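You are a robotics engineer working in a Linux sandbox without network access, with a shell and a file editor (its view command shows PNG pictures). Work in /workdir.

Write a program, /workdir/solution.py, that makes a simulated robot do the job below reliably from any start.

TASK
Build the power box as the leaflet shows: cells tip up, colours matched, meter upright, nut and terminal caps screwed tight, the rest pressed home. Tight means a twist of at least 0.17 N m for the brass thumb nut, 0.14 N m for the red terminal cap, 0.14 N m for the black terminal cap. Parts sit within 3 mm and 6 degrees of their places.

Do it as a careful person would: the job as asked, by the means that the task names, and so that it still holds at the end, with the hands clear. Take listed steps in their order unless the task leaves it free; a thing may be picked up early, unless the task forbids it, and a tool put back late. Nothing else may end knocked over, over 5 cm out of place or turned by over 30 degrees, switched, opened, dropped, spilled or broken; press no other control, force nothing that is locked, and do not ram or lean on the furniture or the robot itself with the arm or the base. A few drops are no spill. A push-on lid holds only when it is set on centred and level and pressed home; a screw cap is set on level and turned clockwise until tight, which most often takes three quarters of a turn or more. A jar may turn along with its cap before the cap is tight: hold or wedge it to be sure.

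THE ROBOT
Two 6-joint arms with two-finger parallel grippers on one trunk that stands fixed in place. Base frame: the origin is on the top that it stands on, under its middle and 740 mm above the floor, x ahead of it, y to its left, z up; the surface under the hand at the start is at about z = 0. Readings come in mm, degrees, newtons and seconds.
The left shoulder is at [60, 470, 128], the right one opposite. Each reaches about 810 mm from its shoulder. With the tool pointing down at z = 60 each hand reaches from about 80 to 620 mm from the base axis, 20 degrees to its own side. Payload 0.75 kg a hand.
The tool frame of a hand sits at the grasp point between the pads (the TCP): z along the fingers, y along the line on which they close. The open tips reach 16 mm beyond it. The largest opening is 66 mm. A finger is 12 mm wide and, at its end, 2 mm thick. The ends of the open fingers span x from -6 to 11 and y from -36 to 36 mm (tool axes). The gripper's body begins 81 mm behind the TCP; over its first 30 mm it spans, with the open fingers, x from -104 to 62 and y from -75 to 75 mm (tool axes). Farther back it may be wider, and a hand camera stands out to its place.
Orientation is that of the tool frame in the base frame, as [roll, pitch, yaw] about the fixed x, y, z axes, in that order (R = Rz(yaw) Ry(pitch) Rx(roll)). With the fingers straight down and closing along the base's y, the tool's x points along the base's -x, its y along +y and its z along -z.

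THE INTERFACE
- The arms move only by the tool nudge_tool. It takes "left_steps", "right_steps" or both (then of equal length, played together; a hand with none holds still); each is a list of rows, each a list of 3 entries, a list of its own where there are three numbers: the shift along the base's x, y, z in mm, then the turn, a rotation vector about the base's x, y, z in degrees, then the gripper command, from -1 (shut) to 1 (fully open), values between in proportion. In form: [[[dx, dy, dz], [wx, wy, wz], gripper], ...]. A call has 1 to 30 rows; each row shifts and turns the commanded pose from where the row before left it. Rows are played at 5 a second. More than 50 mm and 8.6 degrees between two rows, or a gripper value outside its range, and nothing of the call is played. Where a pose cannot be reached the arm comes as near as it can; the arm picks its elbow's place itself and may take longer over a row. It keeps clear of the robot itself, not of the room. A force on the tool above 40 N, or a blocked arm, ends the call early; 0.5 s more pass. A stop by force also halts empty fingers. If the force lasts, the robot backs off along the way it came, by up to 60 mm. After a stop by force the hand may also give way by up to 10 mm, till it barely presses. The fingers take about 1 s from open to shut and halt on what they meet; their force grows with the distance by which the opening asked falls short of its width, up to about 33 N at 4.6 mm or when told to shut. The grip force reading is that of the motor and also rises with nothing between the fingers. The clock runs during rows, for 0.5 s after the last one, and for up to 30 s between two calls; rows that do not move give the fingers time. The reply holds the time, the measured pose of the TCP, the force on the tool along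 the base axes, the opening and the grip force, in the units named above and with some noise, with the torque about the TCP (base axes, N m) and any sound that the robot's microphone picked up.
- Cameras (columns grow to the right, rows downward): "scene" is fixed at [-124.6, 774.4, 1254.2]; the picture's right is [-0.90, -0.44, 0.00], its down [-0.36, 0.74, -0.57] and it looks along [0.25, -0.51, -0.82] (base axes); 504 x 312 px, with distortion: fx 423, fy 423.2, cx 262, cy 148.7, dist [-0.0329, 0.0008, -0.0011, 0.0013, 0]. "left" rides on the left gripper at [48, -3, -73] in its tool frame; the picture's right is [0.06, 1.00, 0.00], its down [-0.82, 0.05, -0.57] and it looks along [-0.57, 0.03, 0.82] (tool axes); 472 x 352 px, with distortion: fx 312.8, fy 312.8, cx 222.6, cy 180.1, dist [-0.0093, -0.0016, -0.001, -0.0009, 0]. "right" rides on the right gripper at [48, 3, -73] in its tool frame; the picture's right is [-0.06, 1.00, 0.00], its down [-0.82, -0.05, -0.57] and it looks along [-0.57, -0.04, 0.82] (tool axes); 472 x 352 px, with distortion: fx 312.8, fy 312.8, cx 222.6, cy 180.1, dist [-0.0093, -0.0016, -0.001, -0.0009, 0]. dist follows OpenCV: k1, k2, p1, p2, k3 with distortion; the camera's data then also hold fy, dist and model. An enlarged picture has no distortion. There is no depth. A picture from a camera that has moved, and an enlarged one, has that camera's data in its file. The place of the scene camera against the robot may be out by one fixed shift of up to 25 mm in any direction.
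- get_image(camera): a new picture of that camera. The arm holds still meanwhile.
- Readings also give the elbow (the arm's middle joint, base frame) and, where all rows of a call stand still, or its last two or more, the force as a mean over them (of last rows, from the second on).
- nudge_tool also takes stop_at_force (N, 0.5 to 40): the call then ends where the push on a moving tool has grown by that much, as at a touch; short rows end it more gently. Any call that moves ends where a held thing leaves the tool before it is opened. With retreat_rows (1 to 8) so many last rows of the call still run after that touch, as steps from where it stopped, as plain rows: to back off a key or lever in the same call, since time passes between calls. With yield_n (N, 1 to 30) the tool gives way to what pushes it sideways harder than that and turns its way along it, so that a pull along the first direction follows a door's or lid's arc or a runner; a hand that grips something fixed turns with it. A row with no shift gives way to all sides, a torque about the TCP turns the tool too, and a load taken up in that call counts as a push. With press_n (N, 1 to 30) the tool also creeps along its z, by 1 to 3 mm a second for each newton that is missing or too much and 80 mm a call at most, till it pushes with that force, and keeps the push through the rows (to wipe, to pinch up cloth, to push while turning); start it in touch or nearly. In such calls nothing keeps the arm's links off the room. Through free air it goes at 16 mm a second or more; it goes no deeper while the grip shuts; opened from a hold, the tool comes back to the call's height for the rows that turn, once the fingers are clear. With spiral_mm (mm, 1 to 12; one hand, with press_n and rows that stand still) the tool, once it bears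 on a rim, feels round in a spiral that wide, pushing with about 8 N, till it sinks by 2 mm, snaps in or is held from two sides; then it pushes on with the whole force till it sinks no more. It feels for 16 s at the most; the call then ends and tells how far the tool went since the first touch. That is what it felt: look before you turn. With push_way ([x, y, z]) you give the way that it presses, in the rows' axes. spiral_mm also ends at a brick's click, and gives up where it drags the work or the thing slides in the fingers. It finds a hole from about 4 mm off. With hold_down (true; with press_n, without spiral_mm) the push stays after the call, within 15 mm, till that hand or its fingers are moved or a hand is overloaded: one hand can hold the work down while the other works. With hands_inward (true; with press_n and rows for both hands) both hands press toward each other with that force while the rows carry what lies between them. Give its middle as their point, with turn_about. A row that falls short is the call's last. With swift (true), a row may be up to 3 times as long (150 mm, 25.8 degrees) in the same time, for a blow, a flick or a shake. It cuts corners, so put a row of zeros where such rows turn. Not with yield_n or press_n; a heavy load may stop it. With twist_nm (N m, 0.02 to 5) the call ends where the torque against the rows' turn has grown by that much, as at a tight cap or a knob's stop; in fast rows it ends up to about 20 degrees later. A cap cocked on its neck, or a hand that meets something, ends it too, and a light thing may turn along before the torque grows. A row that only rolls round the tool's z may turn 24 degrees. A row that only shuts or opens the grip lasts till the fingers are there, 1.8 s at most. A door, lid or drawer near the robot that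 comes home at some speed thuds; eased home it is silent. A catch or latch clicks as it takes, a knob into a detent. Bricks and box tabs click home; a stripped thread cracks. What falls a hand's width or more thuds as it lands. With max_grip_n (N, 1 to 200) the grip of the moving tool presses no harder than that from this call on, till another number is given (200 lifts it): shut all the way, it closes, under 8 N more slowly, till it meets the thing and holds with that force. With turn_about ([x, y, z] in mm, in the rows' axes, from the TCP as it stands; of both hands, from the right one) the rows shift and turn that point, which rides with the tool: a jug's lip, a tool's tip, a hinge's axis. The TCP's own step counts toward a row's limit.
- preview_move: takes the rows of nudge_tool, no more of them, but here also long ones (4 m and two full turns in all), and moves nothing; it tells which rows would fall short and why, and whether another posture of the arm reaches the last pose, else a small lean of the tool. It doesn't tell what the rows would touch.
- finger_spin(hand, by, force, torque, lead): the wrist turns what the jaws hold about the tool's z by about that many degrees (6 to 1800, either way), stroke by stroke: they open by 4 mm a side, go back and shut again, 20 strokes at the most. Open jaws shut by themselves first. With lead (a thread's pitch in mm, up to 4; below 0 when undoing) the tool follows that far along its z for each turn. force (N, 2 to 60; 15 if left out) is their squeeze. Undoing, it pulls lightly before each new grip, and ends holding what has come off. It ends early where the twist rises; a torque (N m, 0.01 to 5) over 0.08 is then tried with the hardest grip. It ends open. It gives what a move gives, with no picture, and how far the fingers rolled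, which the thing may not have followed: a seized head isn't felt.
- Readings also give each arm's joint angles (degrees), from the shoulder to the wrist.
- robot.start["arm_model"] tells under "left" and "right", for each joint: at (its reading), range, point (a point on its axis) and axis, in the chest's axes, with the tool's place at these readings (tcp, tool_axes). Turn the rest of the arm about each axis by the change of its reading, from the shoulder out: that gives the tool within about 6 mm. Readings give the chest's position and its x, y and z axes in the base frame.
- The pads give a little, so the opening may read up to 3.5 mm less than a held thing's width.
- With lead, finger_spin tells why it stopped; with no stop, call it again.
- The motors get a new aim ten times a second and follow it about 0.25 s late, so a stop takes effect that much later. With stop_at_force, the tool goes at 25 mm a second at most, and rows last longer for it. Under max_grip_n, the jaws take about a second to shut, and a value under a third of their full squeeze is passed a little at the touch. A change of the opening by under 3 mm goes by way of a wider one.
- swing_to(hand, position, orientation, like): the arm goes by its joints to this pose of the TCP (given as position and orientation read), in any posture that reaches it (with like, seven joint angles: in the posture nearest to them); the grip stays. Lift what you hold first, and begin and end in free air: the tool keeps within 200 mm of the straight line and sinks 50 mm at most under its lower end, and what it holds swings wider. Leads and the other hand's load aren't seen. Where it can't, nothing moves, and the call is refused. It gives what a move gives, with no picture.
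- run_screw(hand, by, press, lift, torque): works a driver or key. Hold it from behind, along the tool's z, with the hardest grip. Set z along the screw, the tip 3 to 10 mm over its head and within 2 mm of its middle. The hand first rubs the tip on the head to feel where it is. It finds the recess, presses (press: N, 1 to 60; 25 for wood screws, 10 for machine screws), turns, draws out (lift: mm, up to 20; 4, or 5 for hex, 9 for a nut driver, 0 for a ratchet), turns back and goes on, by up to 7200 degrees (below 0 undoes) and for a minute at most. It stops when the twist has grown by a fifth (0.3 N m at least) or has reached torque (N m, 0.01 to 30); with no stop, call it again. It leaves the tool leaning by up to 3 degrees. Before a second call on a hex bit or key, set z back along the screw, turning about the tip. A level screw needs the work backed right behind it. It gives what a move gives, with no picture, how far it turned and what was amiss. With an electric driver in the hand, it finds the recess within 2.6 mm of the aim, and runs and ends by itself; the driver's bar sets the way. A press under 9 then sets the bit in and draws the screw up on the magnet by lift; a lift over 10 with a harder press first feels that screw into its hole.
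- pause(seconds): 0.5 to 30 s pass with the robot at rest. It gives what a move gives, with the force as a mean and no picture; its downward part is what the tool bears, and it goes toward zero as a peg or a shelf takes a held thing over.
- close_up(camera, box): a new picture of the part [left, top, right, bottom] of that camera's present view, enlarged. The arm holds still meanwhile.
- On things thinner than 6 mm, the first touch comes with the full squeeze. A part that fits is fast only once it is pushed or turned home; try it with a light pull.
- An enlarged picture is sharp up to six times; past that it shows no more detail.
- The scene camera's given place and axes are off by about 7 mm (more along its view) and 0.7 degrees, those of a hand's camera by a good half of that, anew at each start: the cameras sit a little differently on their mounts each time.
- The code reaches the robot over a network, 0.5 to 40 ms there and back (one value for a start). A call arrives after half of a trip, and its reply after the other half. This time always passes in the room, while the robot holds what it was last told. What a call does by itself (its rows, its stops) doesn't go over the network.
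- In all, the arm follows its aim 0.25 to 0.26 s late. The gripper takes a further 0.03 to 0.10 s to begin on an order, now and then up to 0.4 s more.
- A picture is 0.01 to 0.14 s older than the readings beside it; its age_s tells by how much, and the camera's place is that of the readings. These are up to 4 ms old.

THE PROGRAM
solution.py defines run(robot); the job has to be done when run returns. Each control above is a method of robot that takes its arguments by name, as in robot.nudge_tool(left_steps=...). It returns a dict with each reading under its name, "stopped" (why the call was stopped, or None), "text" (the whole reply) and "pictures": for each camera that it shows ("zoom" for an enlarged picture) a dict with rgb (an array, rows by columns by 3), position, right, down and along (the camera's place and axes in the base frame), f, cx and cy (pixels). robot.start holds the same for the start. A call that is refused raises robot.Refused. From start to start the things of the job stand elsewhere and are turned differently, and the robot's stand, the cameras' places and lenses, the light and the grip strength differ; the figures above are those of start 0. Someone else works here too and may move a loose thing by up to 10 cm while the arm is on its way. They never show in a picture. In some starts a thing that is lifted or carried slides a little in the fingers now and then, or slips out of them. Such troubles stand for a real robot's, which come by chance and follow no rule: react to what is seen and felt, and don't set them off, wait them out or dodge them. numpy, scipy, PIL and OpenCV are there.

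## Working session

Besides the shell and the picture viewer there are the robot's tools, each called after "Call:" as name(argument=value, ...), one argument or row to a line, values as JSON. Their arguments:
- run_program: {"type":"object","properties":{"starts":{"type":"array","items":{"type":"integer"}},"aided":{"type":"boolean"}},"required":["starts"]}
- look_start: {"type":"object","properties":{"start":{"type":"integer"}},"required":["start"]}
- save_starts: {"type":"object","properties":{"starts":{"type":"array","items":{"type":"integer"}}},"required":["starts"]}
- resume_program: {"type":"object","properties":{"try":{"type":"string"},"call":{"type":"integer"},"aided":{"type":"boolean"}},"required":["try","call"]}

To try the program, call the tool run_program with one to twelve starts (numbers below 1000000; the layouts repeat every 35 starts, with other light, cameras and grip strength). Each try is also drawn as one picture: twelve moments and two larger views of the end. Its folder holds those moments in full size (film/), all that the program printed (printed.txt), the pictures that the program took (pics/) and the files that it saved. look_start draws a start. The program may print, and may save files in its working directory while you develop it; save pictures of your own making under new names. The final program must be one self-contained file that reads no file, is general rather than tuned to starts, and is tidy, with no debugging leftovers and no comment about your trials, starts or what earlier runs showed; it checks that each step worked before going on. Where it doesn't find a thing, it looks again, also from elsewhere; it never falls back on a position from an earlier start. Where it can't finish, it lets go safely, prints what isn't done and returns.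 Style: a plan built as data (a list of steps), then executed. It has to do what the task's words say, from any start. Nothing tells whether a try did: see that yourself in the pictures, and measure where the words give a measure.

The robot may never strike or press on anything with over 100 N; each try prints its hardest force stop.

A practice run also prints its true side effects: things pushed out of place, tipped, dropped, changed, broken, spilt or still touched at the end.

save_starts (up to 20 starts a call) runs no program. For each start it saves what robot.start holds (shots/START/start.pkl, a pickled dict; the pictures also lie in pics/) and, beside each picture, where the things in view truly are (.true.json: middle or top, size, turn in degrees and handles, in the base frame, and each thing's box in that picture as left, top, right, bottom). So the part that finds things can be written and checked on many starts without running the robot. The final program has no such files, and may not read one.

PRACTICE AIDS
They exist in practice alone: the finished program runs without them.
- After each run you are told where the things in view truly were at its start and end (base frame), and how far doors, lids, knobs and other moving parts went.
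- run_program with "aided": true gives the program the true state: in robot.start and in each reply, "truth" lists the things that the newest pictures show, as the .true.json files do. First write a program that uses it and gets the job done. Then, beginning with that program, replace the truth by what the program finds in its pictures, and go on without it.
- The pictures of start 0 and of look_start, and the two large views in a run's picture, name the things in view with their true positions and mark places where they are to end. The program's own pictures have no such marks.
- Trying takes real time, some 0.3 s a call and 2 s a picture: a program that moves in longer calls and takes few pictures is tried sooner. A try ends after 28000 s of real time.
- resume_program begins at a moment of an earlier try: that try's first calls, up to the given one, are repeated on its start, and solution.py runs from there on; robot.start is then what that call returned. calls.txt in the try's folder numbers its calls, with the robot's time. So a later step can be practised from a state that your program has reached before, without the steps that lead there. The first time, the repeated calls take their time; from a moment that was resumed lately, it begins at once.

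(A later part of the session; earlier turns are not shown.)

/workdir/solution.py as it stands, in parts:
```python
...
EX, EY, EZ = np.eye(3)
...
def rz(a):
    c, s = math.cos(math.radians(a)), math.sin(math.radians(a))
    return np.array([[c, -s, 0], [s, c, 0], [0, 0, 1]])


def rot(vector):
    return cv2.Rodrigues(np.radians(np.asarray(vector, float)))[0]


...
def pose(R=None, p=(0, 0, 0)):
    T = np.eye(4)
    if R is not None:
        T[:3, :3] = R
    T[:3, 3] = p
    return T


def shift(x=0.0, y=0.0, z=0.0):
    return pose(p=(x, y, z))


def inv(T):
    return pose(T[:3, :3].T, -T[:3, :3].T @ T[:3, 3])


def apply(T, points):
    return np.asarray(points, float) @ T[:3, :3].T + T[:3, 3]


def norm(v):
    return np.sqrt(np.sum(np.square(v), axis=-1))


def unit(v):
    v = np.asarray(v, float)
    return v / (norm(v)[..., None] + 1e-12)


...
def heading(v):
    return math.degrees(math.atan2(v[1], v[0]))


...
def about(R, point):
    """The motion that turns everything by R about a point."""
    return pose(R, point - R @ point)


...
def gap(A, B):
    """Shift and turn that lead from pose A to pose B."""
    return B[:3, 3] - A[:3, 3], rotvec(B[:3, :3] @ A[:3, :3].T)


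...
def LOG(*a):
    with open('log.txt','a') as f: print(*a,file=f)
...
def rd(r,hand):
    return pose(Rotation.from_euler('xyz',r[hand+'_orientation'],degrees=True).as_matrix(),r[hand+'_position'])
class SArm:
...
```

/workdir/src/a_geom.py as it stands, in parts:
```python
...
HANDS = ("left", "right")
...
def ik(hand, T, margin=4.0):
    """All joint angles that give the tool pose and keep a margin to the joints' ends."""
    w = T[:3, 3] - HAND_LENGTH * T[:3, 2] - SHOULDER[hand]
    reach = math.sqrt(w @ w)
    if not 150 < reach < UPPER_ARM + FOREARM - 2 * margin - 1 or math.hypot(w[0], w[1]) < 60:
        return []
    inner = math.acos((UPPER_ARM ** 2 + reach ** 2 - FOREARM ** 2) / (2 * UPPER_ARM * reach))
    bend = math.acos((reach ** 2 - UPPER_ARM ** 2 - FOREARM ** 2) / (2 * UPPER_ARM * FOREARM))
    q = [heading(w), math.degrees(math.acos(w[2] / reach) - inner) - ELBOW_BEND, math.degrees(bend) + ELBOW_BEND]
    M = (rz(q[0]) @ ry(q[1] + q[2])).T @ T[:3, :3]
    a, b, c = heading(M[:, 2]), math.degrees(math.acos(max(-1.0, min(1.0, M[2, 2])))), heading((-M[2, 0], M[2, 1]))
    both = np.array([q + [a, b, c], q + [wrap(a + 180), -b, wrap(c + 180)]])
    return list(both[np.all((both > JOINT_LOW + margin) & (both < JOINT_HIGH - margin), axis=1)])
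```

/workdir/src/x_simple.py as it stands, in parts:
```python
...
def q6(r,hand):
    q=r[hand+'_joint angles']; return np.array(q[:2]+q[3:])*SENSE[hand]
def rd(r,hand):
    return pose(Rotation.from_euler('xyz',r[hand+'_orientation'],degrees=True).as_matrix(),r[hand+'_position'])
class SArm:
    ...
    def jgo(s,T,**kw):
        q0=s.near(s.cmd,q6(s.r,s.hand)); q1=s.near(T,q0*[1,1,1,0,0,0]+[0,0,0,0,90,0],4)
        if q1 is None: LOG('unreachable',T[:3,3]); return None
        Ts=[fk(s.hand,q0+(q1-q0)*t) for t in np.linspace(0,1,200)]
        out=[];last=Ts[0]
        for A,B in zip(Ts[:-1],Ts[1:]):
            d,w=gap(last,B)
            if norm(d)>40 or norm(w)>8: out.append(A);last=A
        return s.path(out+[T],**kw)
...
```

View /tmp/a.png

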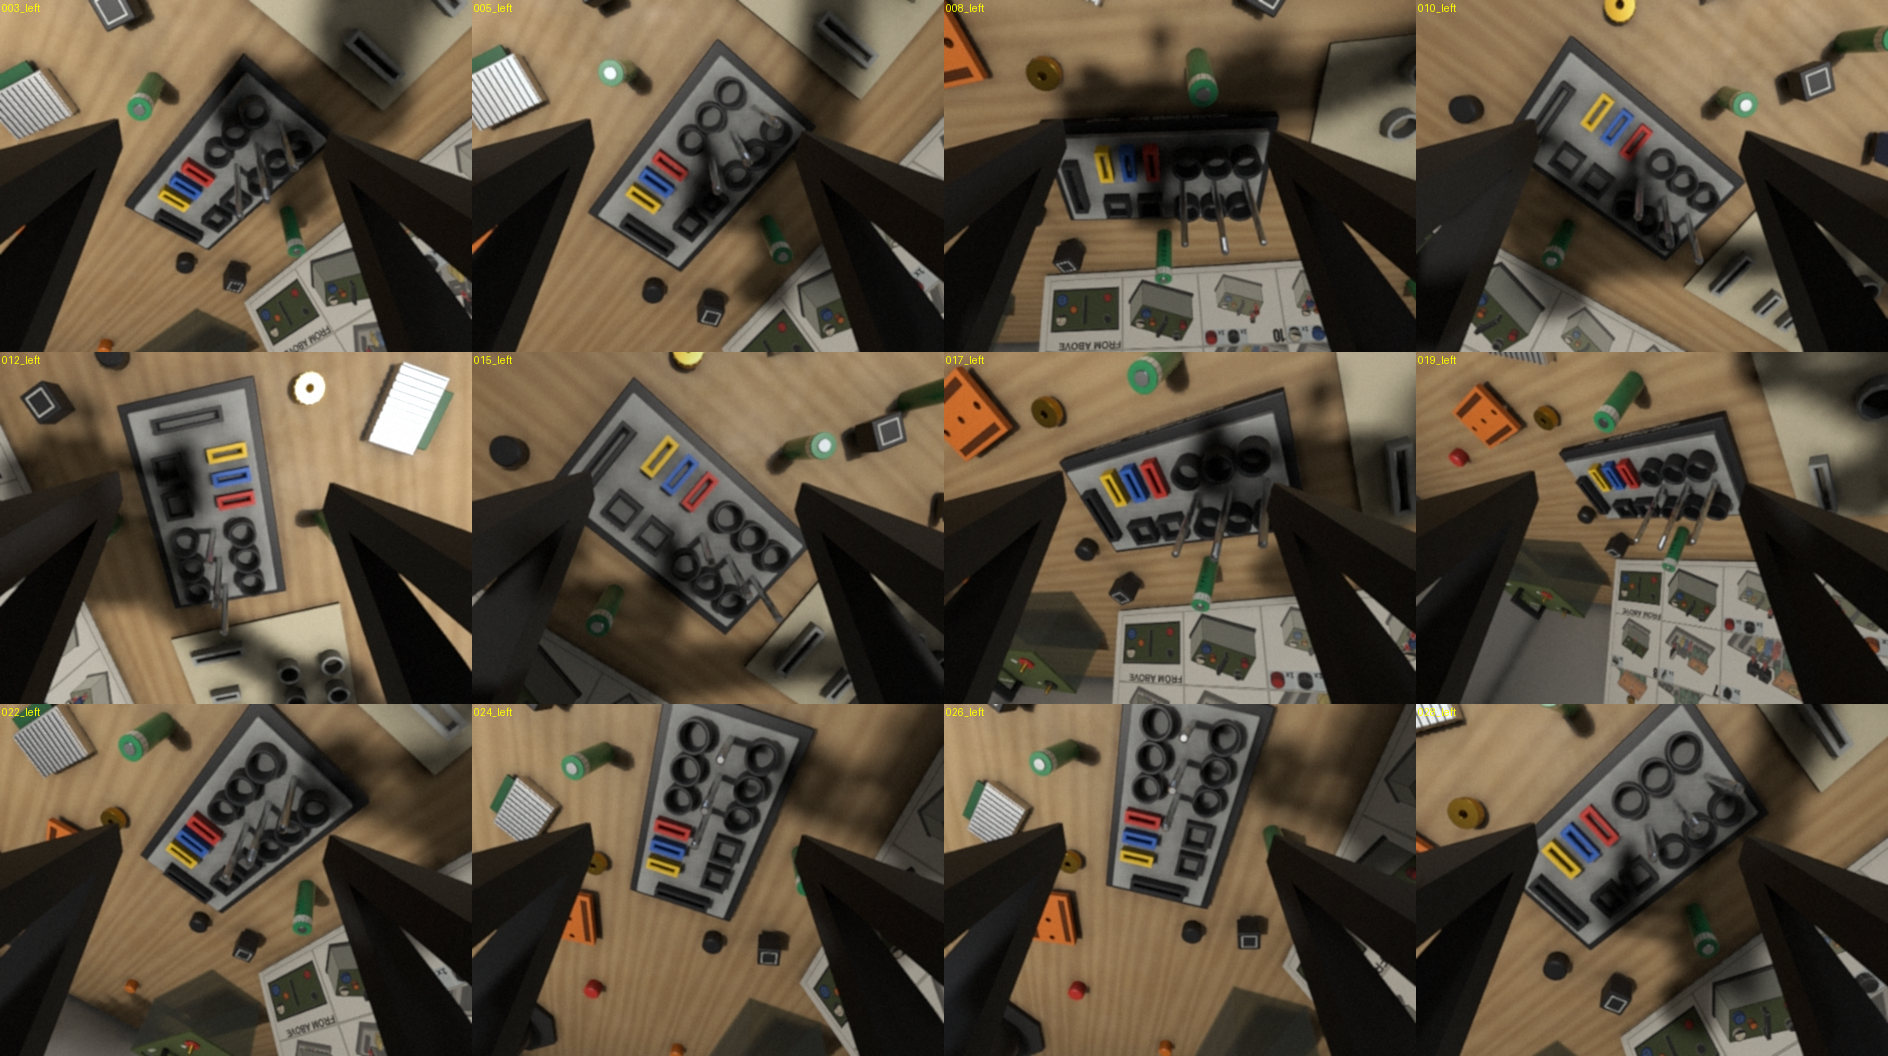

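```bash
cd /workdir; sed -i 's/ - 2 \* margin - 1 or/ - 2 * margin - 0.01 or/' src/a_geom.py solution.py; sed -i 's/q0=s.near(s.cmd,q6(s.r,s.hand)); q1=/q0=s.near(s.cmd,q6(s.r,s.hand)); q0=q6(s.r,s.hand) if q0 is None else q0; q1=/' src/x_simple.py solution.py; rm /tmp/a.png; python3 - <<'E'
import pickle
exec(open('solution.py').read())
for s in range(3):
    d=pickle.load(open(f'shots/{s}/start.pkl','rb'))
    for h in HANDS: print(q6(d,h),ik(h,rd(d,h),0))
E
```

```text
[-50.9  11.1  70.5  -0.1  99.3 -50.6] [array([-50.87,  11.03,  70.56,  -0.01,  99.19, -50.66])]
[ 60.1  13.4  60.1   0.1 107.3  59.9] [array([ 60.12,  13.34,  60.09,   0.05, 107.29,  59.83])]
[-62.2  38.7  18.5  -0.  123.7 -61.9] [array([-62.18,  39.11,  17.69,   0.03, 124.09, -61.86])]
[ -0.1  -3.   83.1  -0.1 100.7  -0.2] [array([ -0.13,  -3.13,  83.25,  -0.1 , 100.58,  -0.15])]
[-63.3  44.1  15.2  -0.1 121.2 -63. ] [array([-63.35,  44.27,  14.76,   0.  , 121.41, -63.04])]
[ 38.4  -1.9  82.4   0.  100.3  38.1] [array([ 38.33,  -1.98,  82.45,   0.06, 100.25,  38.14])]
```

Call:
run_program(
  starts=[1],
  aided=true,
)

```text
start 1: the program ran to its end; ended at 124 s after 172 calls; force stops 0; side effects: none; picture: runs/008_start1/film.png
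truly, at the start (base frame, mm): power box base middle [352.0, 8.0, 53.0], turned -94.0 degrees; battery cell middle [474.0, 313.0, 33.0], turned -118.0 degrees; battery cell middle [137.0, 320.0, 33.0], turned 171.0 degrees; battery cell middle [591.0, 337.0, 33.0], turned -126.0 degrees; battery cell middle [247.0, 49.0, 33.0], turned -28.0 degrees; battery cell middle [451.0, -1.0, 33.0], turned -97.0 degrees; battery cell middle [153.0, 104.0, 33.0], turned -67.0 degrees; contact plate middle [212.0, -157.0, 14.0], turned -85.0 degrees; brass thumb nut middle [241.0, -70.0, 8.0], turned 137.0 degrees; red fuse middle [342.0, 391.0, 5.0], turned -109.0 degrees; blue fuse middle [199.0, 195.0, 17.0], turned -51.0 degrees; relay middle [456.0, -116.0, 18.0], turned -165.0 degrees; relay middle [198.0, 93.0, 18.0], turned -33.0 degrees; finned charger middle [159.0, -28.0, 8.0], turned -32.0 degrees; power box hood middle [511.0, -340.0, 68.0], turned -96.0 degrees; volt meter middle [100.0, -266.0, 13.0], turned 14.0 degrees
truly, at the end (base frame, mm): power box base middle [352.0, 8.0, 53.0], turned -94.0 degrees; battery cell middle [474.0, 313.0, 33.0], turned -118.0 degrees; battery cell middle [137.0, 320.0, 33.0], turned 171.0 degrees; battery cell middle [247.0, 49.0, 33.0], turned -28.0 degrees; battery cell middle [451.0, -1.0, 33.0], turned -97.0 degrees; battery cell middle [153.0, 104.0, 33.0], turned -67.0 degrees; contact plate middle [212.0, -157.0, 14.0], turned -85.0 degrees; brass thumb nut middle [241.0, -70.0, 8.0], turned 137.0 degrees; red fuse middle [342.0, 391.0, 5.0], turned -109.0 degrees; blue fuse middle [199.0, 195.0, 17.0], turned -51.0 degrees; yellow fuse middle [155.0, 374.0, 17.0], turned -169.0 degrees; relay middle [456.0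, -116.0, 18.0], turned -165.0 degrees; relay middle [198.0, 93.0, 18.0], turned -33.0 degrees; finned charger middle [159.0, -28.0, 8.0], turned -32.0 degrees; power box hood middle [511.0, -340.0, 68.0], turned -96.0 degrees; volt meter middle [100.0, -266.0, 13.0], turned 14.0 degrees
```

```bash
cd /workdir; cut -c1-150 runs/008_start1/log.txt | grep -E "skip|STOP|base"; python3 - <<'E'
import pickle
from PIL import Image,ImageDraw
log=pickle.load(open('runs/008_start1/log.pkl','rb'))
L=[(i,l) for i,l in enumerate(log) if len(l[3])==2]
M=Image.new('RGB',(330*6,246*((len(L)+5)//6)));d=ImageDraw.Draw(M)
for k,(i,l) in enumerate(L):
    M.paste(Image.fromarray(l[3][1]['rgb'][::-1,::-1]).resize((330,246),Image.LANCZOS),(330*(k%6),246*(k//6)));d.text((330*(k%6),246*(k//6)),f'{i} {l[0]}')
M.save('/tmp/a.png')
E
```

```text
base -58 25 [-0.76  0.43 -6.94] [1.02 1.57 0.55] [-58.1  30.5  54.7  -1.  106.6  -0.8] [301.86  75.77 193.34]
base 0 25 [-1.16  4.11  1.26] [0.  0.  0.2] [-62.5  37.4  40.8  -9.3 106.2 -65. ] [267.96   1.39 193.34]
skip base 40 25
base -100 30 [-1.95  0.63 -6.96] [1.26 2.51 0.05] [-51.5  27.6  60.4   2.6  97.9  48.8] [362.65 106.47 185.36]
base -50 55 [-0.21  2.63  1.06] [ 0.24  1.43 -0.23] [-65.6 -11.6 118.5   5.   54.7 -17.7] [216.81 156.17 156.74]
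base 0 60 [-1.28  5.27  1.06] [ 0.09 -0.3  -0.56] [-91.9  22.7  78.1  25.6  80.9 -95.8] [131.78  -0.67 143.74]
base -90 60 [-1.83  2.18  0.36] [ 0.19  2.27 -0.55] [-28.2  -2.3 112.7 -26.1  62.   72.7] [343.33 228.22 143.74]
STOP stopped in row 7 (right hand): the arm was blocked (upper arm on something outside); the commanded pose is now the measured one
STOP stopped in row 2 (right hand): the arm was blocked; the commanded pose is now the measured one
```

View /tmp/a.png

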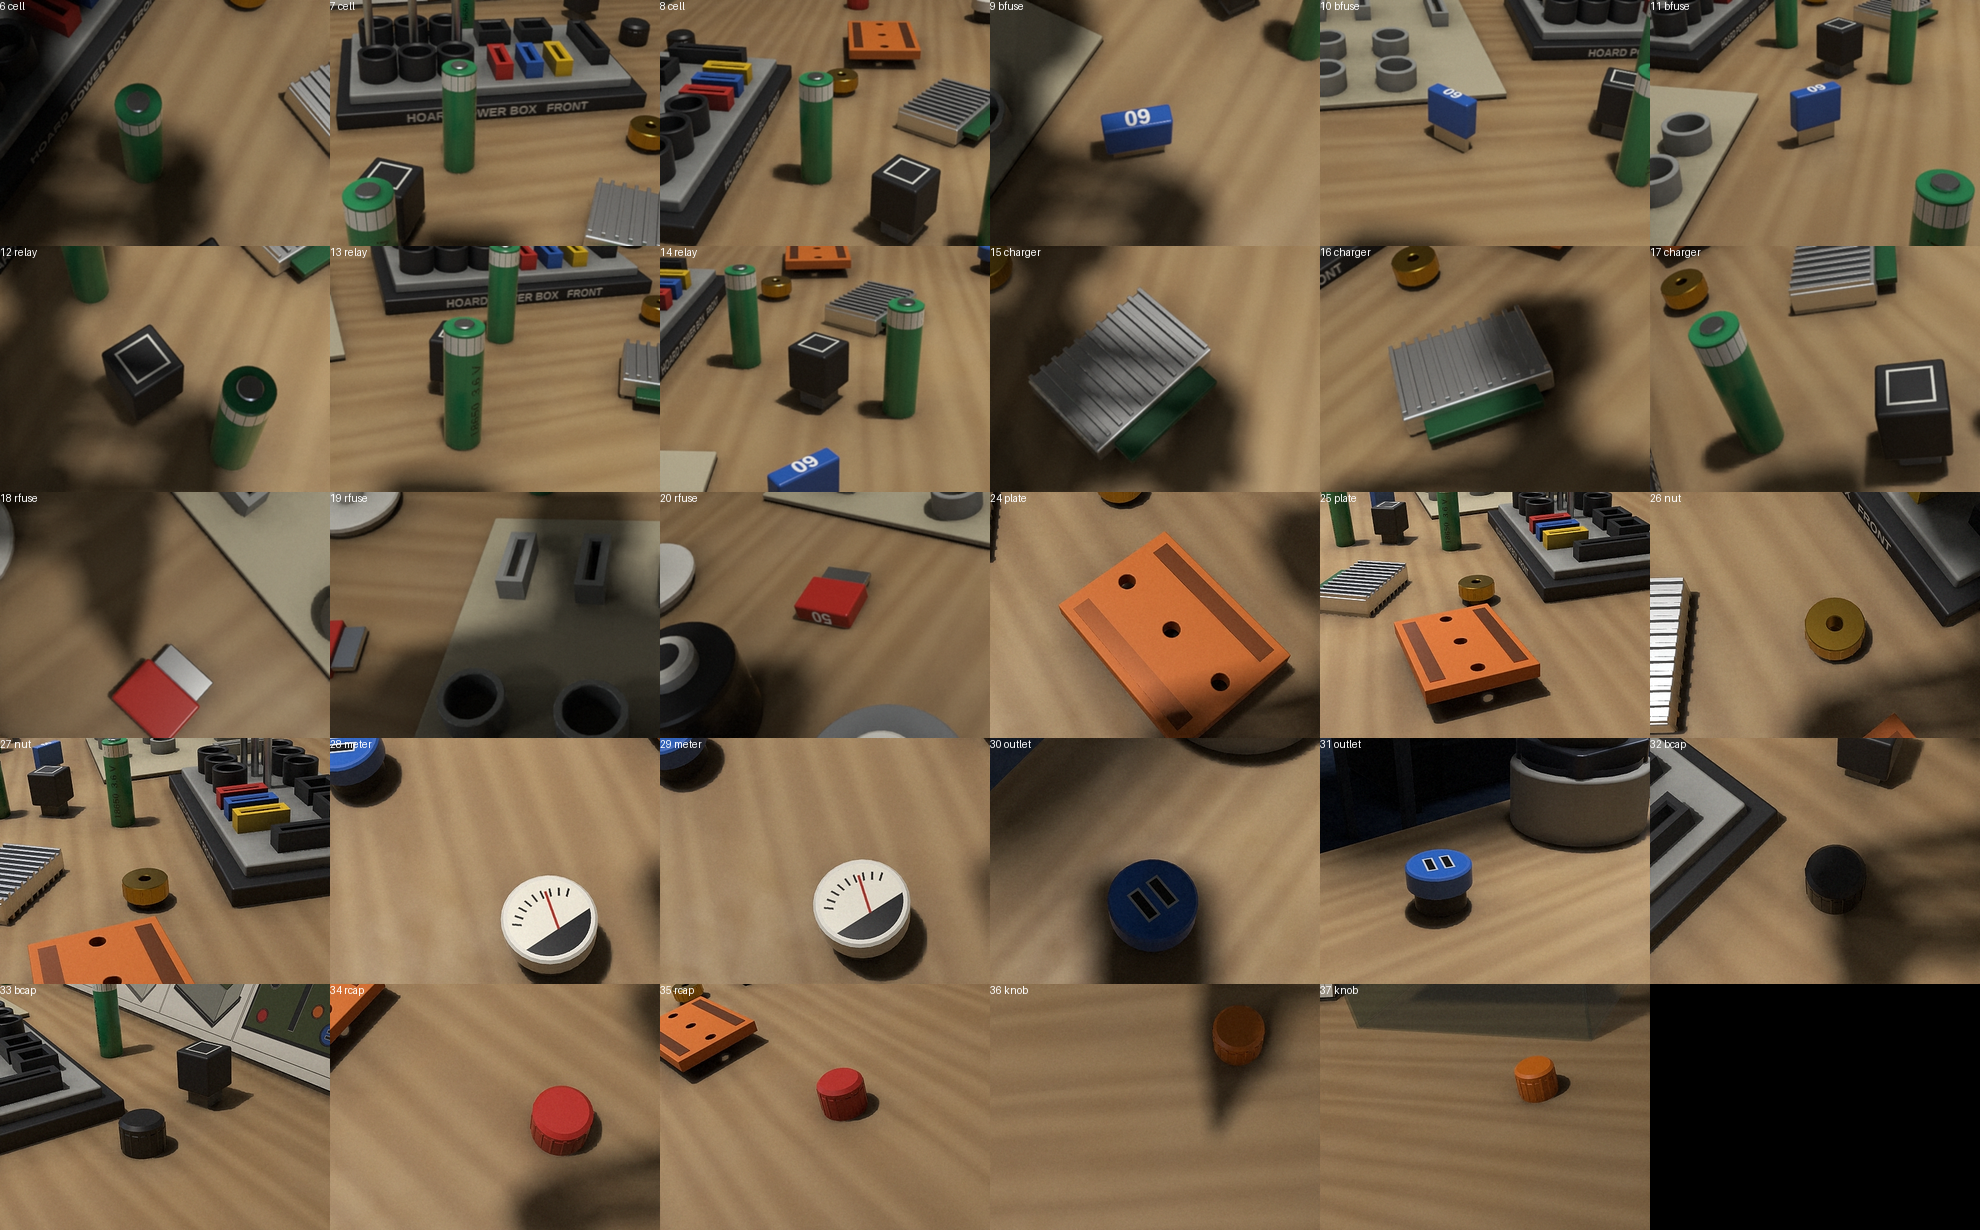

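```bash
cd /workdir; grep -A1 STOP runs/008_start1/log.txt | cut -c1-170; cat > /tmp/st.py <<'E'
import pickle,numpy as np,cv2
from PIL import Image,ImageDraw
def stitch(ps,f=None):
    f=f or ps[0]['f']
    lo=np.min([[-p['cx']/p['f'],-p['cy']/p['f']] for p in ps],0);hi=np.max([[(p['rgb'].shape[1]-p['cx'])/p['f'],(p['rgb'].shape[0]-p['cy'])/p['f']] for p in ps],0)
    W,H=((hi-lo)*f).astype(int);out=np.zeros((H,W,3),np.uint8)
    for p in ps:
        s=f/p['f'];A=np.array([[s,0,-lo[0]*f-s*p['cx']],[0,s,-lo[1]*f-s*p['cy']]])
        cv2.warpAffine(p['rgb'],A,(W,H),out,cv2.INTER_LINEAR,cv2.BORDER_TRANSPARENT)
    q=dict(ps[0]);q.update(rgb=out,f=f,cx=-lo[0]*f,cy=-lo[1]*f);return q
E
cp /tmp/st.py stitch.py; python3 - <<'E'
from stitch import *
log=pickle.load(open('runs/008_start1/log.pkl','rb'))
print([(i,l[0]) for i,l in enumerate(log) if len(l[3])>2])
print([{k:v for k,v in p.items() if k in('f','cx','cy')} for p in log[0][3]],log[0][3][1]['rgb'].shape)
M=Image.new('RGB',(1800,1360))
for k,i in enumerate([1,4,38,41]):
    q=stitch(log[i][3][1:]);M.paste(Image.fromarray((255*(q['rgb']/255.)**.6).astype(np.uint8)),(900*(k%2),680*(k//2)))
M.save('/tmp/a.png')
E
```

```text
STOP stopped in row 7 (right hand): the arm was blocked (upper arm on something outside); the commanded pose is now the measured one
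meter 78.90627698844216 25 [ 5.6  13.87 -9.77] [5.18 4.5  0.85] [ 73.8 -31.6 138.2   4.8  79.8  -7.6] [  83.1  -326.77  141.07]
STOP stopped in row 2 (right hand): the arm was blocked; the commanded pose is now the measured one
meter 98.90627698844216 62 [-27.87 134.44  16.16] [-33.34   6.23 -14.51] [ 70.4 -31.7 139.3   5.3  79.9 -13.2] [ 122.07 -453.94  110.24]
[(0, 'base'), (1, 'base'), (2, 'base'), (3, 'base'), (4, 'base'), (5, 'base'), (21, 'tray'), (22, 'tray'), (23, 'tray'), (38, 'hood'), (39, 'hood'), (40, 'hood'), (41, 'hood'), (42, 'hood')]
[{'f': 312.8, 'cx': 222.6, 'cy': 180.1}, {'f': 933.4, 'cx': 452.8, 'cy': 341.2}, {'f': 930.4, 'cx': 22.5, 'cy': 341.1}, {'f': 931.9, 'cx': 452.8, 'cy': 12.5}, {'f': 929.3, 'cx': 22.5, 'cy': 12.7}] (351, 472, 3)
```

View /tmp/a.png

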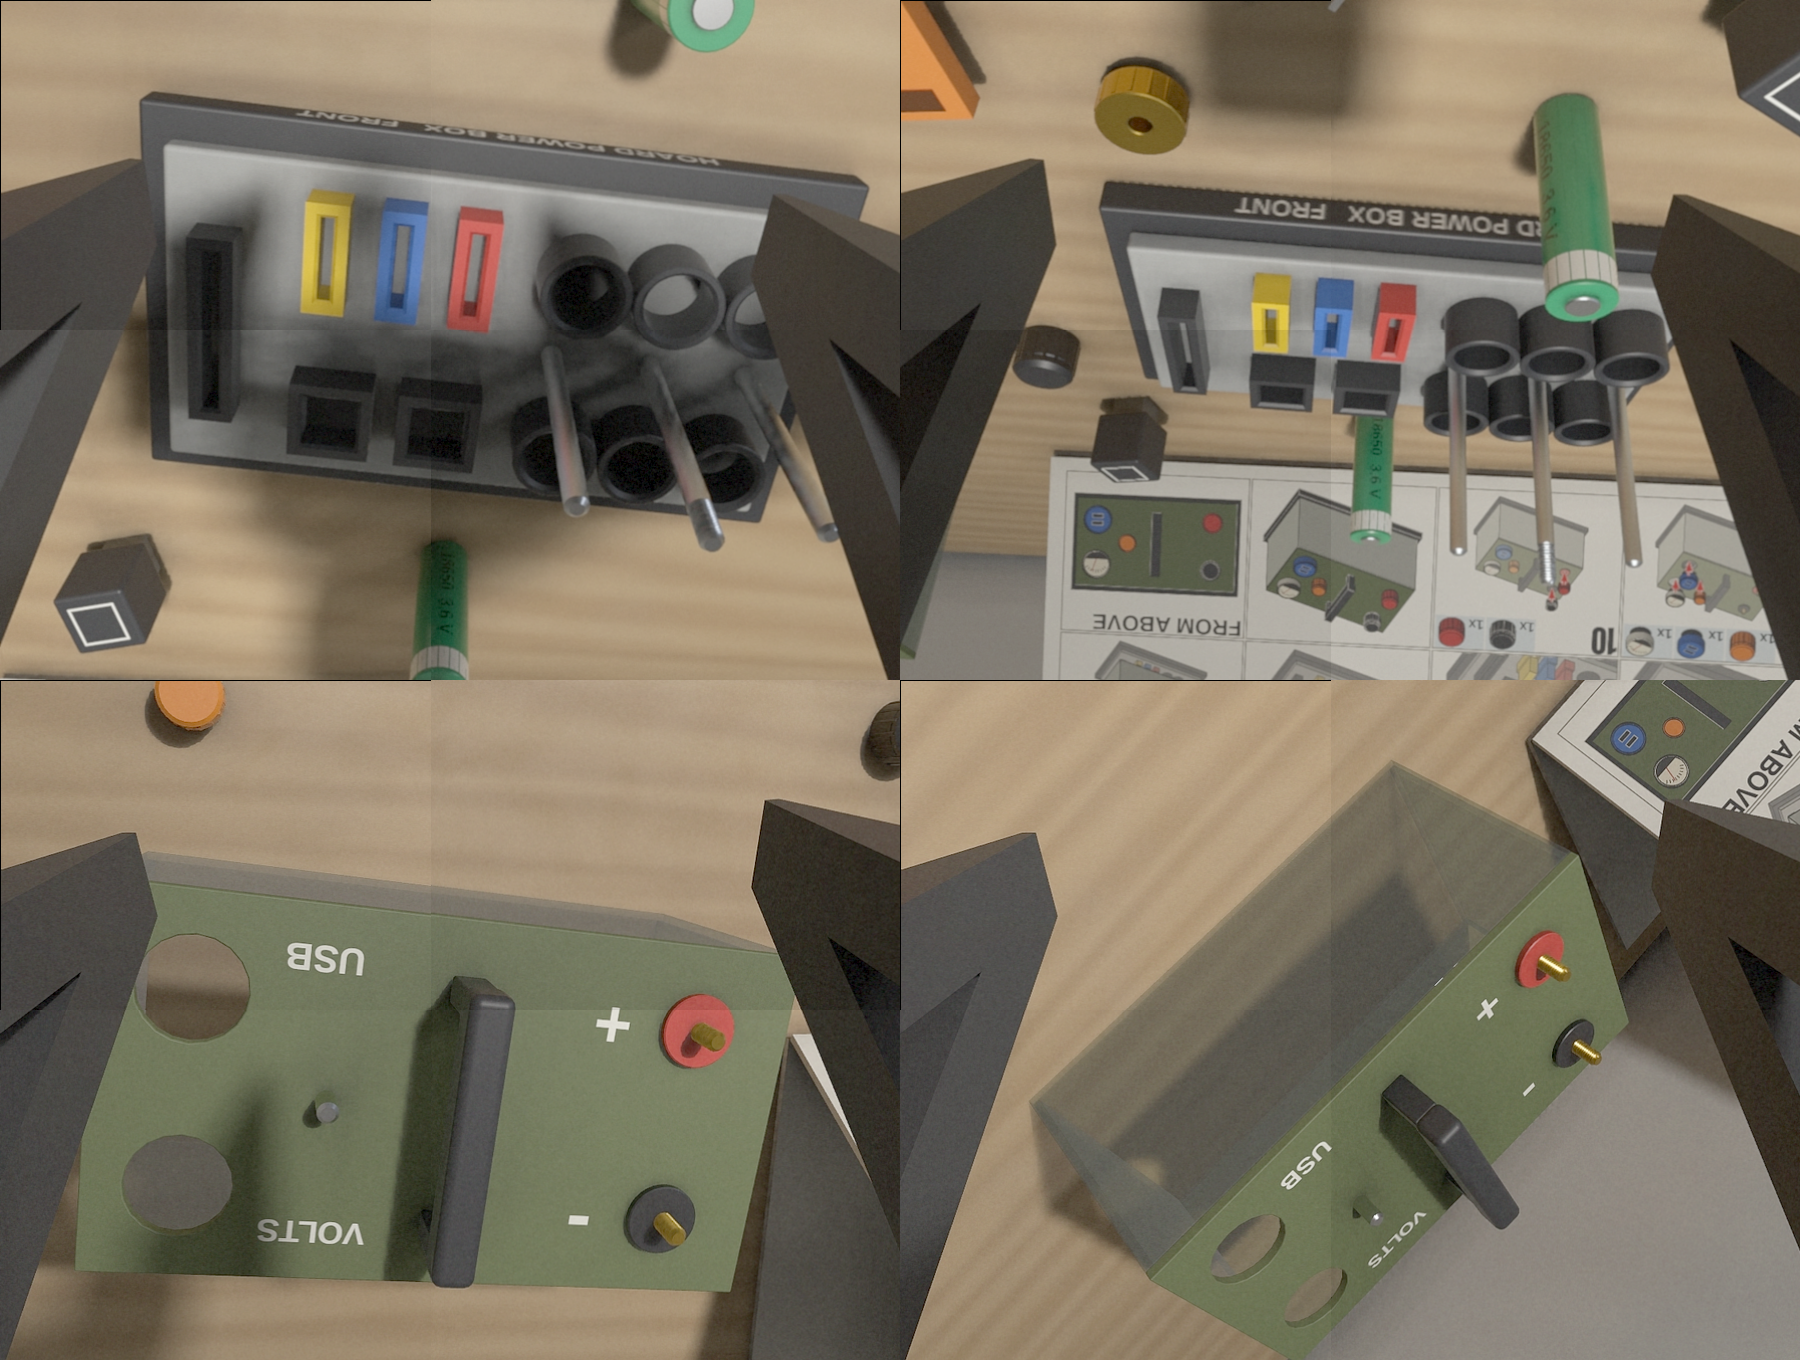

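```bash
cd /workdir
cat > src/b_shape.py <<'E'
# ---------------------------------------------------------------- shapes made of upright prisms

Prism = namedtuple("Prism", "round x y a b z0 z1 colour bevel holes")


def box(x, y, length, width, z0=0, z1=0, colour=None, bevel=0.0, holes=()):
    return Prism(False, x, y, length / 2, width / 2, z0, z1, colour, bevel, holes)


def disc(x, y, diameter, z0=0, z1=0, colour=None, bevel=0.0, holes=()):
    return Prism(True, x, y, diameter / 2, diameter / 2, z0, z1, colour, bevel, holes)


class Shape:
    """A solid that can be hit by rays, measured against points and asked for its edges."""

    def __init__(self, *prisms):
        self.prisms = prisms
        self.owners = [i for i, p in enumerate(prisms) for _ in p.holes]
        outlines = list(prisms) + [h for p in prisms for h in p.holes]
        self.round = np.array([p.round for p in outlines])
        self.plan = np.array([(p.x, p.y, p.a, p.b) for p in outlines], float)
        self.heights = np.array([(p.z0, p.z1) for p in prisms], float)
        self.colours = np.array([p.colour or (np.nan,) * 3 for p in prisms], float)
        self.low = np.min([(p.x - p.a, p.y - p.b, p.z0) for p in prisms], axis=0)
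        self.high = np.max([(p.x + p.a, p.y + p.b, p.z1) for p in prisms], axis=0)
        self.middle, self.radius = (self.low + self.high) / 2, norm(self.high - self.low) / 2
        self.corners = np.array(list(itertools.product(*zip(self.low, self.high))))
        self.samples = {}

    def cast(self, eye, rays):
        """For each ray the depth of its first hit, the prism hit, and whether on a flat end."""
        rays = np.where(np.abs(rays) < 1e-9, 1e-9, rays).T
        enter = np.empty((len(self.plan), rays.shape[1]))
        leave = np.empty_like(enter)
        x, y, a, b = (self.plan[~self.round] - [eye[0], eye[1], 0, 0]).T[:, :, None]
        tx, ty, wx, wy = x / rays[0], y / rays[1], a / np.abs(rays[0]), b / np.abs(rays[1])
        enter[~self.round], leave[~self.round] = np.maximum(tx - wx, ty - wy), np.minimum(tx + wx, ty + wy)
        x, y, a, b = (self.plan[self.round] - [eye[0], eye[1], 0, 0]).T[:, :, None]
        flat = rays[0] ** 2 + rays[1] ** 2
        t = (x * rays[0] + y * rays[1]) / flat
        w = t * t - (x * x + y * y - a * a) / flat
        w = np.where(w > 0, np.sqrt(np.abs(w)), -1.0)
        enter[self.round], leave[self.round] = t - w, t + w
        n = len(self.prisms)
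        tz = (self.heights.mean(1) - eye[2])[:, None] / rays[2]
        wz = np.diff(self.heights) / 2 / np.abs(rays[2])
        near, far = np.maximum(enter[:n], tz - wz), np.minimum(leave[:n], tz + wz)
        for hole, i in enumerate(self.owners, n):
            near[i] = np.where((enter[hole] <= near[i]) & (near[i] < leave[hole]), leave[hole], near[i])
        near[(near > far) | (near < 0)] = np.inf
        hit, each = near.argmin(0), np.arange(rays.shape[1])
        return near[hit, each], hit, near[hit, each] == (tz - wz)[hit, each]

    def distance(self, points):
        """Distance of each point from the solid, holes ignored; below 0 inside."""
        n = len(self.prisms)
        x, y, a, b = self.plan[:n].T[:, :, None]
        dx, dy = np.abs(points[:, 0] - x), np.abs(points[:, 1] - y)
        square = np.hypot(np.maximum(dx - a, 0), np.maximum(dy - b, 0)) + np.minimum(np.maximum(dx - a, dy - b), 0)
        side = np.where(self.round[:n, None], np.hypot(dx, dy) - a, square)
        up = np.abs(points[:, 2] - self.heights.mean(1)[:, None]) - np.diff(self.heights) / 2
        return (np.hypot(np.maximum(side, 0), np.maximum(up, 0)) + np.minimum(np.maximum(side, up), 0)).min(0)

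    def creases(self, spacing):
        """Points on all rims and corners: place, direction, the two face normals and the bevel."""
        if spacing not in self.samples:
            rows = []

            def line(start, way, length, n1, n2, bevel):
                count = max(2, int(length / spacing + 0.37))
                rows.extend([*(start + way * length * (i + 1) / (count + 1)), *way, *n1, *n2, bevel]
                            for i in range(count))

            for p in self.prisms:
                ends = [(p.z1, EZ)] + ([(p.z0, -EZ)] if p.z1 - p.z0 > 1.5 else [])
                for o, out in [(p, 1)] + [(h, -1) for h in p.holes]:
                    c = np.array([o.x, o.y, 0.0])
                    if o.round:
                        count = max(10, int(2 * math.pi * o.a / spacing + 0.37))
                        for (z, up), i in itertools.product(ends, range(count)):
                            n, t, _ = rz(360 * i / count).T
                            rows.append([*(c + n * o.a + EZ * z), *t, *(n * out), *up, o.bevel])
                        continue
                    for n, t, a, b in ((EX, EY, o.a, o.b), (EY, -EX, o.b, o.a), (-EX, -EY, o.a, o.b), (-EY, EX, o.b, o.a)):
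                        for z, up in ends:
                            line(c + n * a - t * b + EZ * z, t, 2 * b, n * out, up, o.bevel)
                        if p.z1 - p.z0 > 4:
                            line(c + n * a + t * b + EZ * p.z0, EZ, p.z1 - p.z0, n * out, t * out, o.bevel)
            self.samples[spacing] = np.array(rows)
        return self.samples[spacing]

    def edges(self, eye, spacing):
        """Edge points as seen from the eye: sharp place, place on the bevel, direction."""
        rows = self.creases(spacing)
        sharp, way, n1, n2, bevel = rows[:, :3], rows[:, 3:6], rows[:, 6:9], rows[:, 9:12], rows[:, 12:]
        front1, front2 = np.sum((eye - sharp) * n1, 1) > 0, np.sum((eye - sharp) * n2, 1) > 0
        out = unit(np.cross(way, eye - sharp))
        out *= np.sign(np.sum(out * (n1 + n2), 1))[:, None]
        out = np.where((front1 & front2)[:, None], unit(n1 + n2), out)
        seen = front1 | front2
        found = [(sharp[seen], (sharp + bevel * (out - n1 - n2))[seen], way[seen])]
        for p in self.prisms:
            away = math.hypot(eye[0] - p.x, eye[1] - p.y)
            if p.round and p.z1 - p.z0 > 3 and away > p.a * 1.05:
                count = max(2, int((p.z1 - p.z0) / spacing + 0.37))
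                axis = np.array([p.x, p.y, 0]) + np.linspace(p.z0, p.z1, count + 2)[1:-1, None] * EZ
                for side in (1, -1):
                    turn = heading(eye - axis[0]) + side * math.degrees(math.acos(p.a / away))
                    points = axis + rz(turn)[:, 0] * p.a
                    found.append((points, points, np.tile(EZ, (count, 1))))
        return [np.concatenate(column) for column in zip(*found)]


E
cat > src/d_vision.py <<'E'
# ---------------------------------------------------------------- pictures and model fitting

TONE_AXES = np.array([[1 / 3, 1 / 3, 1 / 3], [1.0, -1.0, 0.0], [0.45, 0.45, -0.9]], np.float32)


def tone(rgb):
    """Log brightness and two colour differences, the latter nearly free of shadows."""
    return np.log(np.asarray(rgb, np.float32) + 12) @ TONE_AXES.T


class View:
    """One picture without distortion, its camera's pose, and a mask of what the fingers hide."""

    def __init__(self, picture, camera=None):
        self.rgb, self.f = np.ascontiguousarray(picture["rgb"]), picture["f"]
        self.centre = np.array([picture["cx"], picture["cy"]]) - PIXEL_ORIGIN
        self.size = np.array(self.rgb.shape[1::-1])
        u, _, v = np.linalg.svd(np.column_stack([picture[k] for k in ("right", "down", "along")]))
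        self.read = pose(u @ v, picture["position"])
        self.camera = self.read if camera is None else camera
        self.hidden = np.zeros(self.rgb.shape[:2], np.uint8)
        self.tones = {}

    def tone(self, blur):
        if blur not in self.tones:
            self.tones[blur] = tone(cv2.GaussianBlur(self.rgb.astype(np.float32), (0, 0), blur))
        return self.tones[blur]

    def project(self, points):
        local = apply(inv(self.camera), points)
        return local[..., :2] / np.maximum(local[..., 2:], 1.0) * self.f + self.centre

    def rays(self, pixels):
        flat = (np.asarray(pixels, float) - self.centre) / self.f
        return np.concatenate([flat, np.ones_like(flat[..., :1])], -1) @ self.camera[:3, :3].T

    def on_level(self, pixels, z):
        """Where the pixels' rays meet the level plane at height z."""
        rays, eye = self.rays(pixels), self.camera[:3, 3]
        return eye + rays * ((z - eye[2]) / np.minimum(rays[..., 2:], -1e-3))

    def shows(self, pixels, border=3):
        u, v = np.clip(np.round(pixels), 0, self.size - 1).astype(int).T
        return np.all((pixels > border) & (pixels < self.size - 1 - border), axis=-1) & (self.hidden[v, u] == 0)

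    def scale(self, point):
        """Pixels for each mm at a point."""
        return self.f / max(apply(inv(self.camera), point)[2], 20.0)


def sample(image, pixels):
    return cv2.remap(image, pixels.astype(np.float32), None, cv2.INTER_LINEAR, borderMode=cv2.BORDER_REPLICATE)


def render(bodies, eye, rays):
    """Depth, shaded colour and body number along each ray; bodies are (shape, pose) pairs."""
    depth, colour, owner = np.full(len(rays), np.inf), np.full((len(rays), 3), np.nan), np.full(len(rays), -1)
    ways = unit(rays)
    for number, (shape, T) in enumerate(bodies):
        middle = apply(T, shape.middle) - eye
        some = np.flatnonzero(middle @ middle - (ways @ middle) ** 2 < shape.radius ** 2)
        if len(some):
            t, prism, flat = shape.cast(apply(inv(T), eye), rays[some] @ T[:3, :3])
            first = t < depth[some]
            light = np.where(flat[first], 0.65 + 0.35 * abs(T[2, 2]), 0.9 - 0.25 * abs(T[2, 2]))
            some = some[first]
            depth[some], colour[some], owner[some] = t[first], shape.colours[prism[first]] * light[:, None], number
    return depth, colour, owner


class Outline:
    """The edge points of one body that a view should show, with the change of tone across each."""

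    def __init__(self, view, shape, T, others=(), ground=WOOD, pitch=7.0):
        eye = view.camera[:3, 3]
        spacing = 1.5 ** round(math.log(max(pitch / view.scale(apply(T, shape.middle)), 0.7), 1.5))
        sharp, points, ways = shape.edges(apply(inv(T), eye), spacing)
        rays = apply(T, sharp) - eye
        across = np.cross(unit(rays), ways @ T[:3, :3].T)
        keep = view.shows(view.project(rays + eye)) & (norm(across) > 0.2)
        points, ways, rays, across = points[keep], ways[keep], rays[keep], unit(across[keep])
        far = norm(rays)
        nudge = across * np.maximum(0.1, 0.6 * far / view.f)[:, None]
        depth, colour, _ = render([(shape, T), *others], eye, np.concatenate([rays - nudge, rays + nudge]))
        depth = (depth.reshape(2, -1) - 1) * far
        if ground is not None:
            colour[np.isinf(depth).ravel()] = ground
        step = np.diff(tone(colour).reshape(2, -1, 3), axis=0)[0]
        slack = 1.0 + 6 * norm(nudge)
        keep = (np.abs(depth.min(0)) < slack) & ~((norm(step) < 0.05) & (depth.max(0) < slack))
        self.view, self.points, self.ways, step = view, points[keep], ways[keep], step[keep]
        self.signed = norm(step) > 0.5
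        self.step = np.where(self.signed[:, None], unit(step), 0.0).astype(np.float32)
        self.weight = np.where(self.signed, 1.0, np.where(np.isnan(step[:, 0]), 0.7, 0.3))

    def pixels(self, T):
        """Pixel and unit normal of each point."""
        at = self.view.project(apply(T, self.points))
        along = unit(self.view.project(apply(T, self.points + 0.1 * self.ways)) - at)
        return at, np.column_stack([-along[:, 1], along[:, 0]])

    def strength(self, slope, blur):
        """How well slopes of tone (points by places by 3) look like these edges, as a step of tone."""
        size = norm(slope) + 1e-6
        along = np.maximum(np.sum(slope * self.step[:, None], -1), 0)
        return np.where(self.signed[:, None], along * np.minimum(1.5 * along / size, 1), size) * 2.5 * math.hypot(blur, 1.2)

    def seek(self, T, reach):
        """Up to three edges near each point: their offsets along its normal and their worth from 0 to 1."""
        at, normal = self.pixels(T)
        offsets = np.arange(-reach - 2, reach + 3.0)
        grid = at[:, None] + normal[:, None] * offsets[:, None]
        side = normal[:, None, ::-1] * [1.6, -1.6]
        smooth = self.view.smooth
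        rgb = (sample(smooth, grid) + sample(smooth, grid + side) + sample(smooth, grid - side)) / 3
        level = cv2.blur(rgb, (9, 1), borderType=cv2.BORDER_REPLICATE) + 12
        change = (rgb[:, 2:] - rgb[:, :-2]) / 2
        strength = self.strength(change / level[:, 1:-1] @ TONE_AXES.T, 0.8)
        steep = norm(change @ TONE_AXES.T)
        left, mid, right = steep[:, :-2], steep[:, 1:-1], steep[:, 2:]
        worth = np.where((mid >= left) & (mid > right), strength[:, 1:-1] ** 2, 0)
        worth = worth / (worth + 0.3 ** 2)
        place = offsets[2:-2] + 0.5 * (right - left) / np.maximum(2 * mid - left - right, 1e-6)
        best = np.argsort(-worth, axis=1)[:, :3]
        return at, normal, np.take_along_axis(place, best, 1), np.take_along_axis(worth, best, 1)

    def slide(self, T, reach):
        """The shift in the picture, up to reach pixels, under which the edges fit best, and how well."""
        at, normal = self.pixels(T)
        stride = max(1.5, reach / 14)
        blur = 1.2 if stride < 2.5 else 2.5
        steps = np.arange(-reach, reach + 0.1, stride)
        shifts = np.stack(np.meshgrid(steps, steps), -1).reshape(-1, 2)
        grid, image = at[:, None] + shifts, self.view.tone(blur)
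        slope = (sample(image, grid + normal[:, None]) - sample(image, grid - normal[:, None])) / 2
        worth = self.strength(slope, blur) ** 2
        score = self.weight @ (worth / (worth + 0.4 ** 2)) / self.weight.sum()
        best = np.argmax(score * (1 - 0.1 * (norm(shifts) / reach) ** 2))
        return shifts[best], score[best]


Fit = namedtuple("Fit", "T score count information")


def spread(across, turn, up=None, lean=None, axes=np.eye(3)):
    """Information on a pose whose shifts (mm) and turns (degrees) are known that well; up and turn go by z."""
    sigma = np.array([across, across, up or across, lean or turn, lean or turn, turn])
    frame = np.kron(np.eye(2), axes)
    return frame @ np.diag(sigma ** -2.0) @ frame.T


def moved(T, pivot, change):
    """The pose after a shift and a turn (six numbers) about a point of its body."""
    return shift(*change[:3]) @ about(rot(change[3:]), apply(T, pivot)) @ T


def change_between(A, B, pivot):
    return np.concatenate([apply(B, pivot) - apply(A, pivot), gap(A, B)[1]])


def edge_slopes(view, points, normals, pivot):
    """Pixels that each edge point moves along its normal for each mm and degree that its body moves."""
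    R = view.camera[:3, :3]
    local = (points - view.camera[:3, 3]) @ R
    depth = local[:, 2:]
    push = np.column_stack([normals, -np.sum(normals * local[:, :2], 1) / depth[:, 0]]) * (view.f / depth) @ R.T
    return np.column_stack([push, np.radians(np.cross(points - pivot, push))])


def fit(views, shape, guess, prior, others=(), reaches=(10, 5, 3), ground=WOOD, start=None, pitch=7.0):
    """The pose near a guess at which the shape's edges lie on edges of the pictures."""
    T, score, count, seen = (guess if start is None else start), 0.0, 0, np.zeros((6, 6))
    for reach in reaches:
        outlines = [o for o in (Outline(v, shape, T, others, ground, pitch) for v in views) if len(o.points) > 5]
        if not outlines:
            return Fit(T, 0.0, 0, np.zeros((6, 6)))
        sought = [o.seek(T, reach) for o in outlines]
        weights = np.concatenate([o.weight for o in outlines])
        worth = np.concatenate([s[3] for s in sought])
        count = len(weights)
        for width in np.maximum(reach * np.array([0.6, 0.45, 0.3, 0.2]), 0.8):
            misses = np.concatenate([place - np.sum((o.view.project(apply(T, o.points)) - at) * normal, 1)[:, None]
                                     for o, (at, normal, place, _) in zip(outlines, sought)])
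            J = np.concatenate([edge_slopes(o.view, apply(T, o.points), s[1], apply(T, shape.middle))
                                for o, s in zip(outlines, sought)])
            share = worth * np.exp(-0.5 * np.minimum((misses / width) ** 2, 60))
            share *= (weights / (share.sum(1) + 0.25))[:, None] / (width ** 2 * max(1.0, count / 150))
            seen = J.T @ (J * share.sum(1)[:, None])
            pull = J.T @ np.sum(share * misses, 1) + prior @ change_between(T, guess, shape.middle)
            T = moved(T, shape.middle, np.linalg.solve(seen + prior, pull))
        score = weights @ np.max(worth * np.exp(-0.5 * np.minimum((misses / 1.3) ** 2, 60)), 1) / weights.sum()
    return Fit(T, score, count, seen)


def slid(view, shape, T, reach, others=(), ground=WOOD):
    """The pose moved across the view, by up to reach mm, to where its edges fit best, and how well."""
    middle = apply(T, shape.middle)
    scale = view.scale(middle)
    outline = Outline(view, shape, T, others, ground, max(8.0, shape.radius * scale / 10))
    if len(outline.points) < 8:
        return T, 0.0
    pixels, score = outline.slide(T, max(3.0, reach * scale))
    return shift(*(view.camera[:3, :2] @ pixels / scale)) @ T, score


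E
python3 - <<'E'
s=open('/workdir/src/d_vision.py').read()
s=s.replace("        self.tones = {}\n","        self.smooth = cv2.GaussianBlur(self.rgb.astype(np.float32), (0, 0), 0.8)\n        self.tones = {}\n")
open('/workdir/src/d_vision.py','w').write(s)
E
cat > src/head.py <<'E'
import itertools
import math
from collections import namedtuple

import cv2
import numpy as np
from scipy.spatial.transform import Rotation

E
python3 - <<'E'
# pixel origin convention: compare zoom tiles with the plain picture
import pickle,cv2,numpy as np
log=pickle.load(open('/workdir/runs/008_start1/log.pkl','rb'))
out=[]
for l in log:
    p=l[3][0]
    for z in l[3][1:]:
        h,w=z['rgb'].shape[:2]
        u,v=np.meshgrid(np.arange(w),np.arange(h))
        X=np.stack([(u-z['cx'])/z['f'],(v-z['cy'])/z['f'],np.ones_like(u)],-1).reshape(-1,3)
        x,y=X[:,0],X[:,1];k1,k2,p1,p2,_=p['dist'];r2=x*x+y*y;k=1+k1*r2+k2*r2*r2
        m=np.stack([(x*k+2*p1*x*y+p2*(r2+2*x*x))*p['f']+p['cx'],(y*k+p1*(r2+2*y*y)+2*p2*x*y)*p['f']+p['cy']],-1).reshape(h,w,2).astype(np.float32)
        a=cv2.remap(p['rgb'].mean(2).astype(np.float32),m,None,cv2.INTER_CUBIC);b=cv2.GaussianBlur(z['rgb'].mean(2).astype(np.float32),(0,0),2.5)
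        _,W=cv2.findTransformECC(a,b,np.eye(2,3,dtype=np.float32),cv2.MOTION_TRANSLATION)
        out.append([z['f']/p['f'],*W[:,2]])
out=np.array(out)
for m in (out[:,0]<2.7,out[:,0]>2.7): print(np.median(out[m],0),out[m].std(0))
E
```

```text
[2.48401535 0.50175768 0.45070124] [2.22044605e-15 5.16952464e-01 1.54618988e-01]
[2.97682225 0.83727866 0.69757405] [0.00494492 0.27157148 0.23780625]
```

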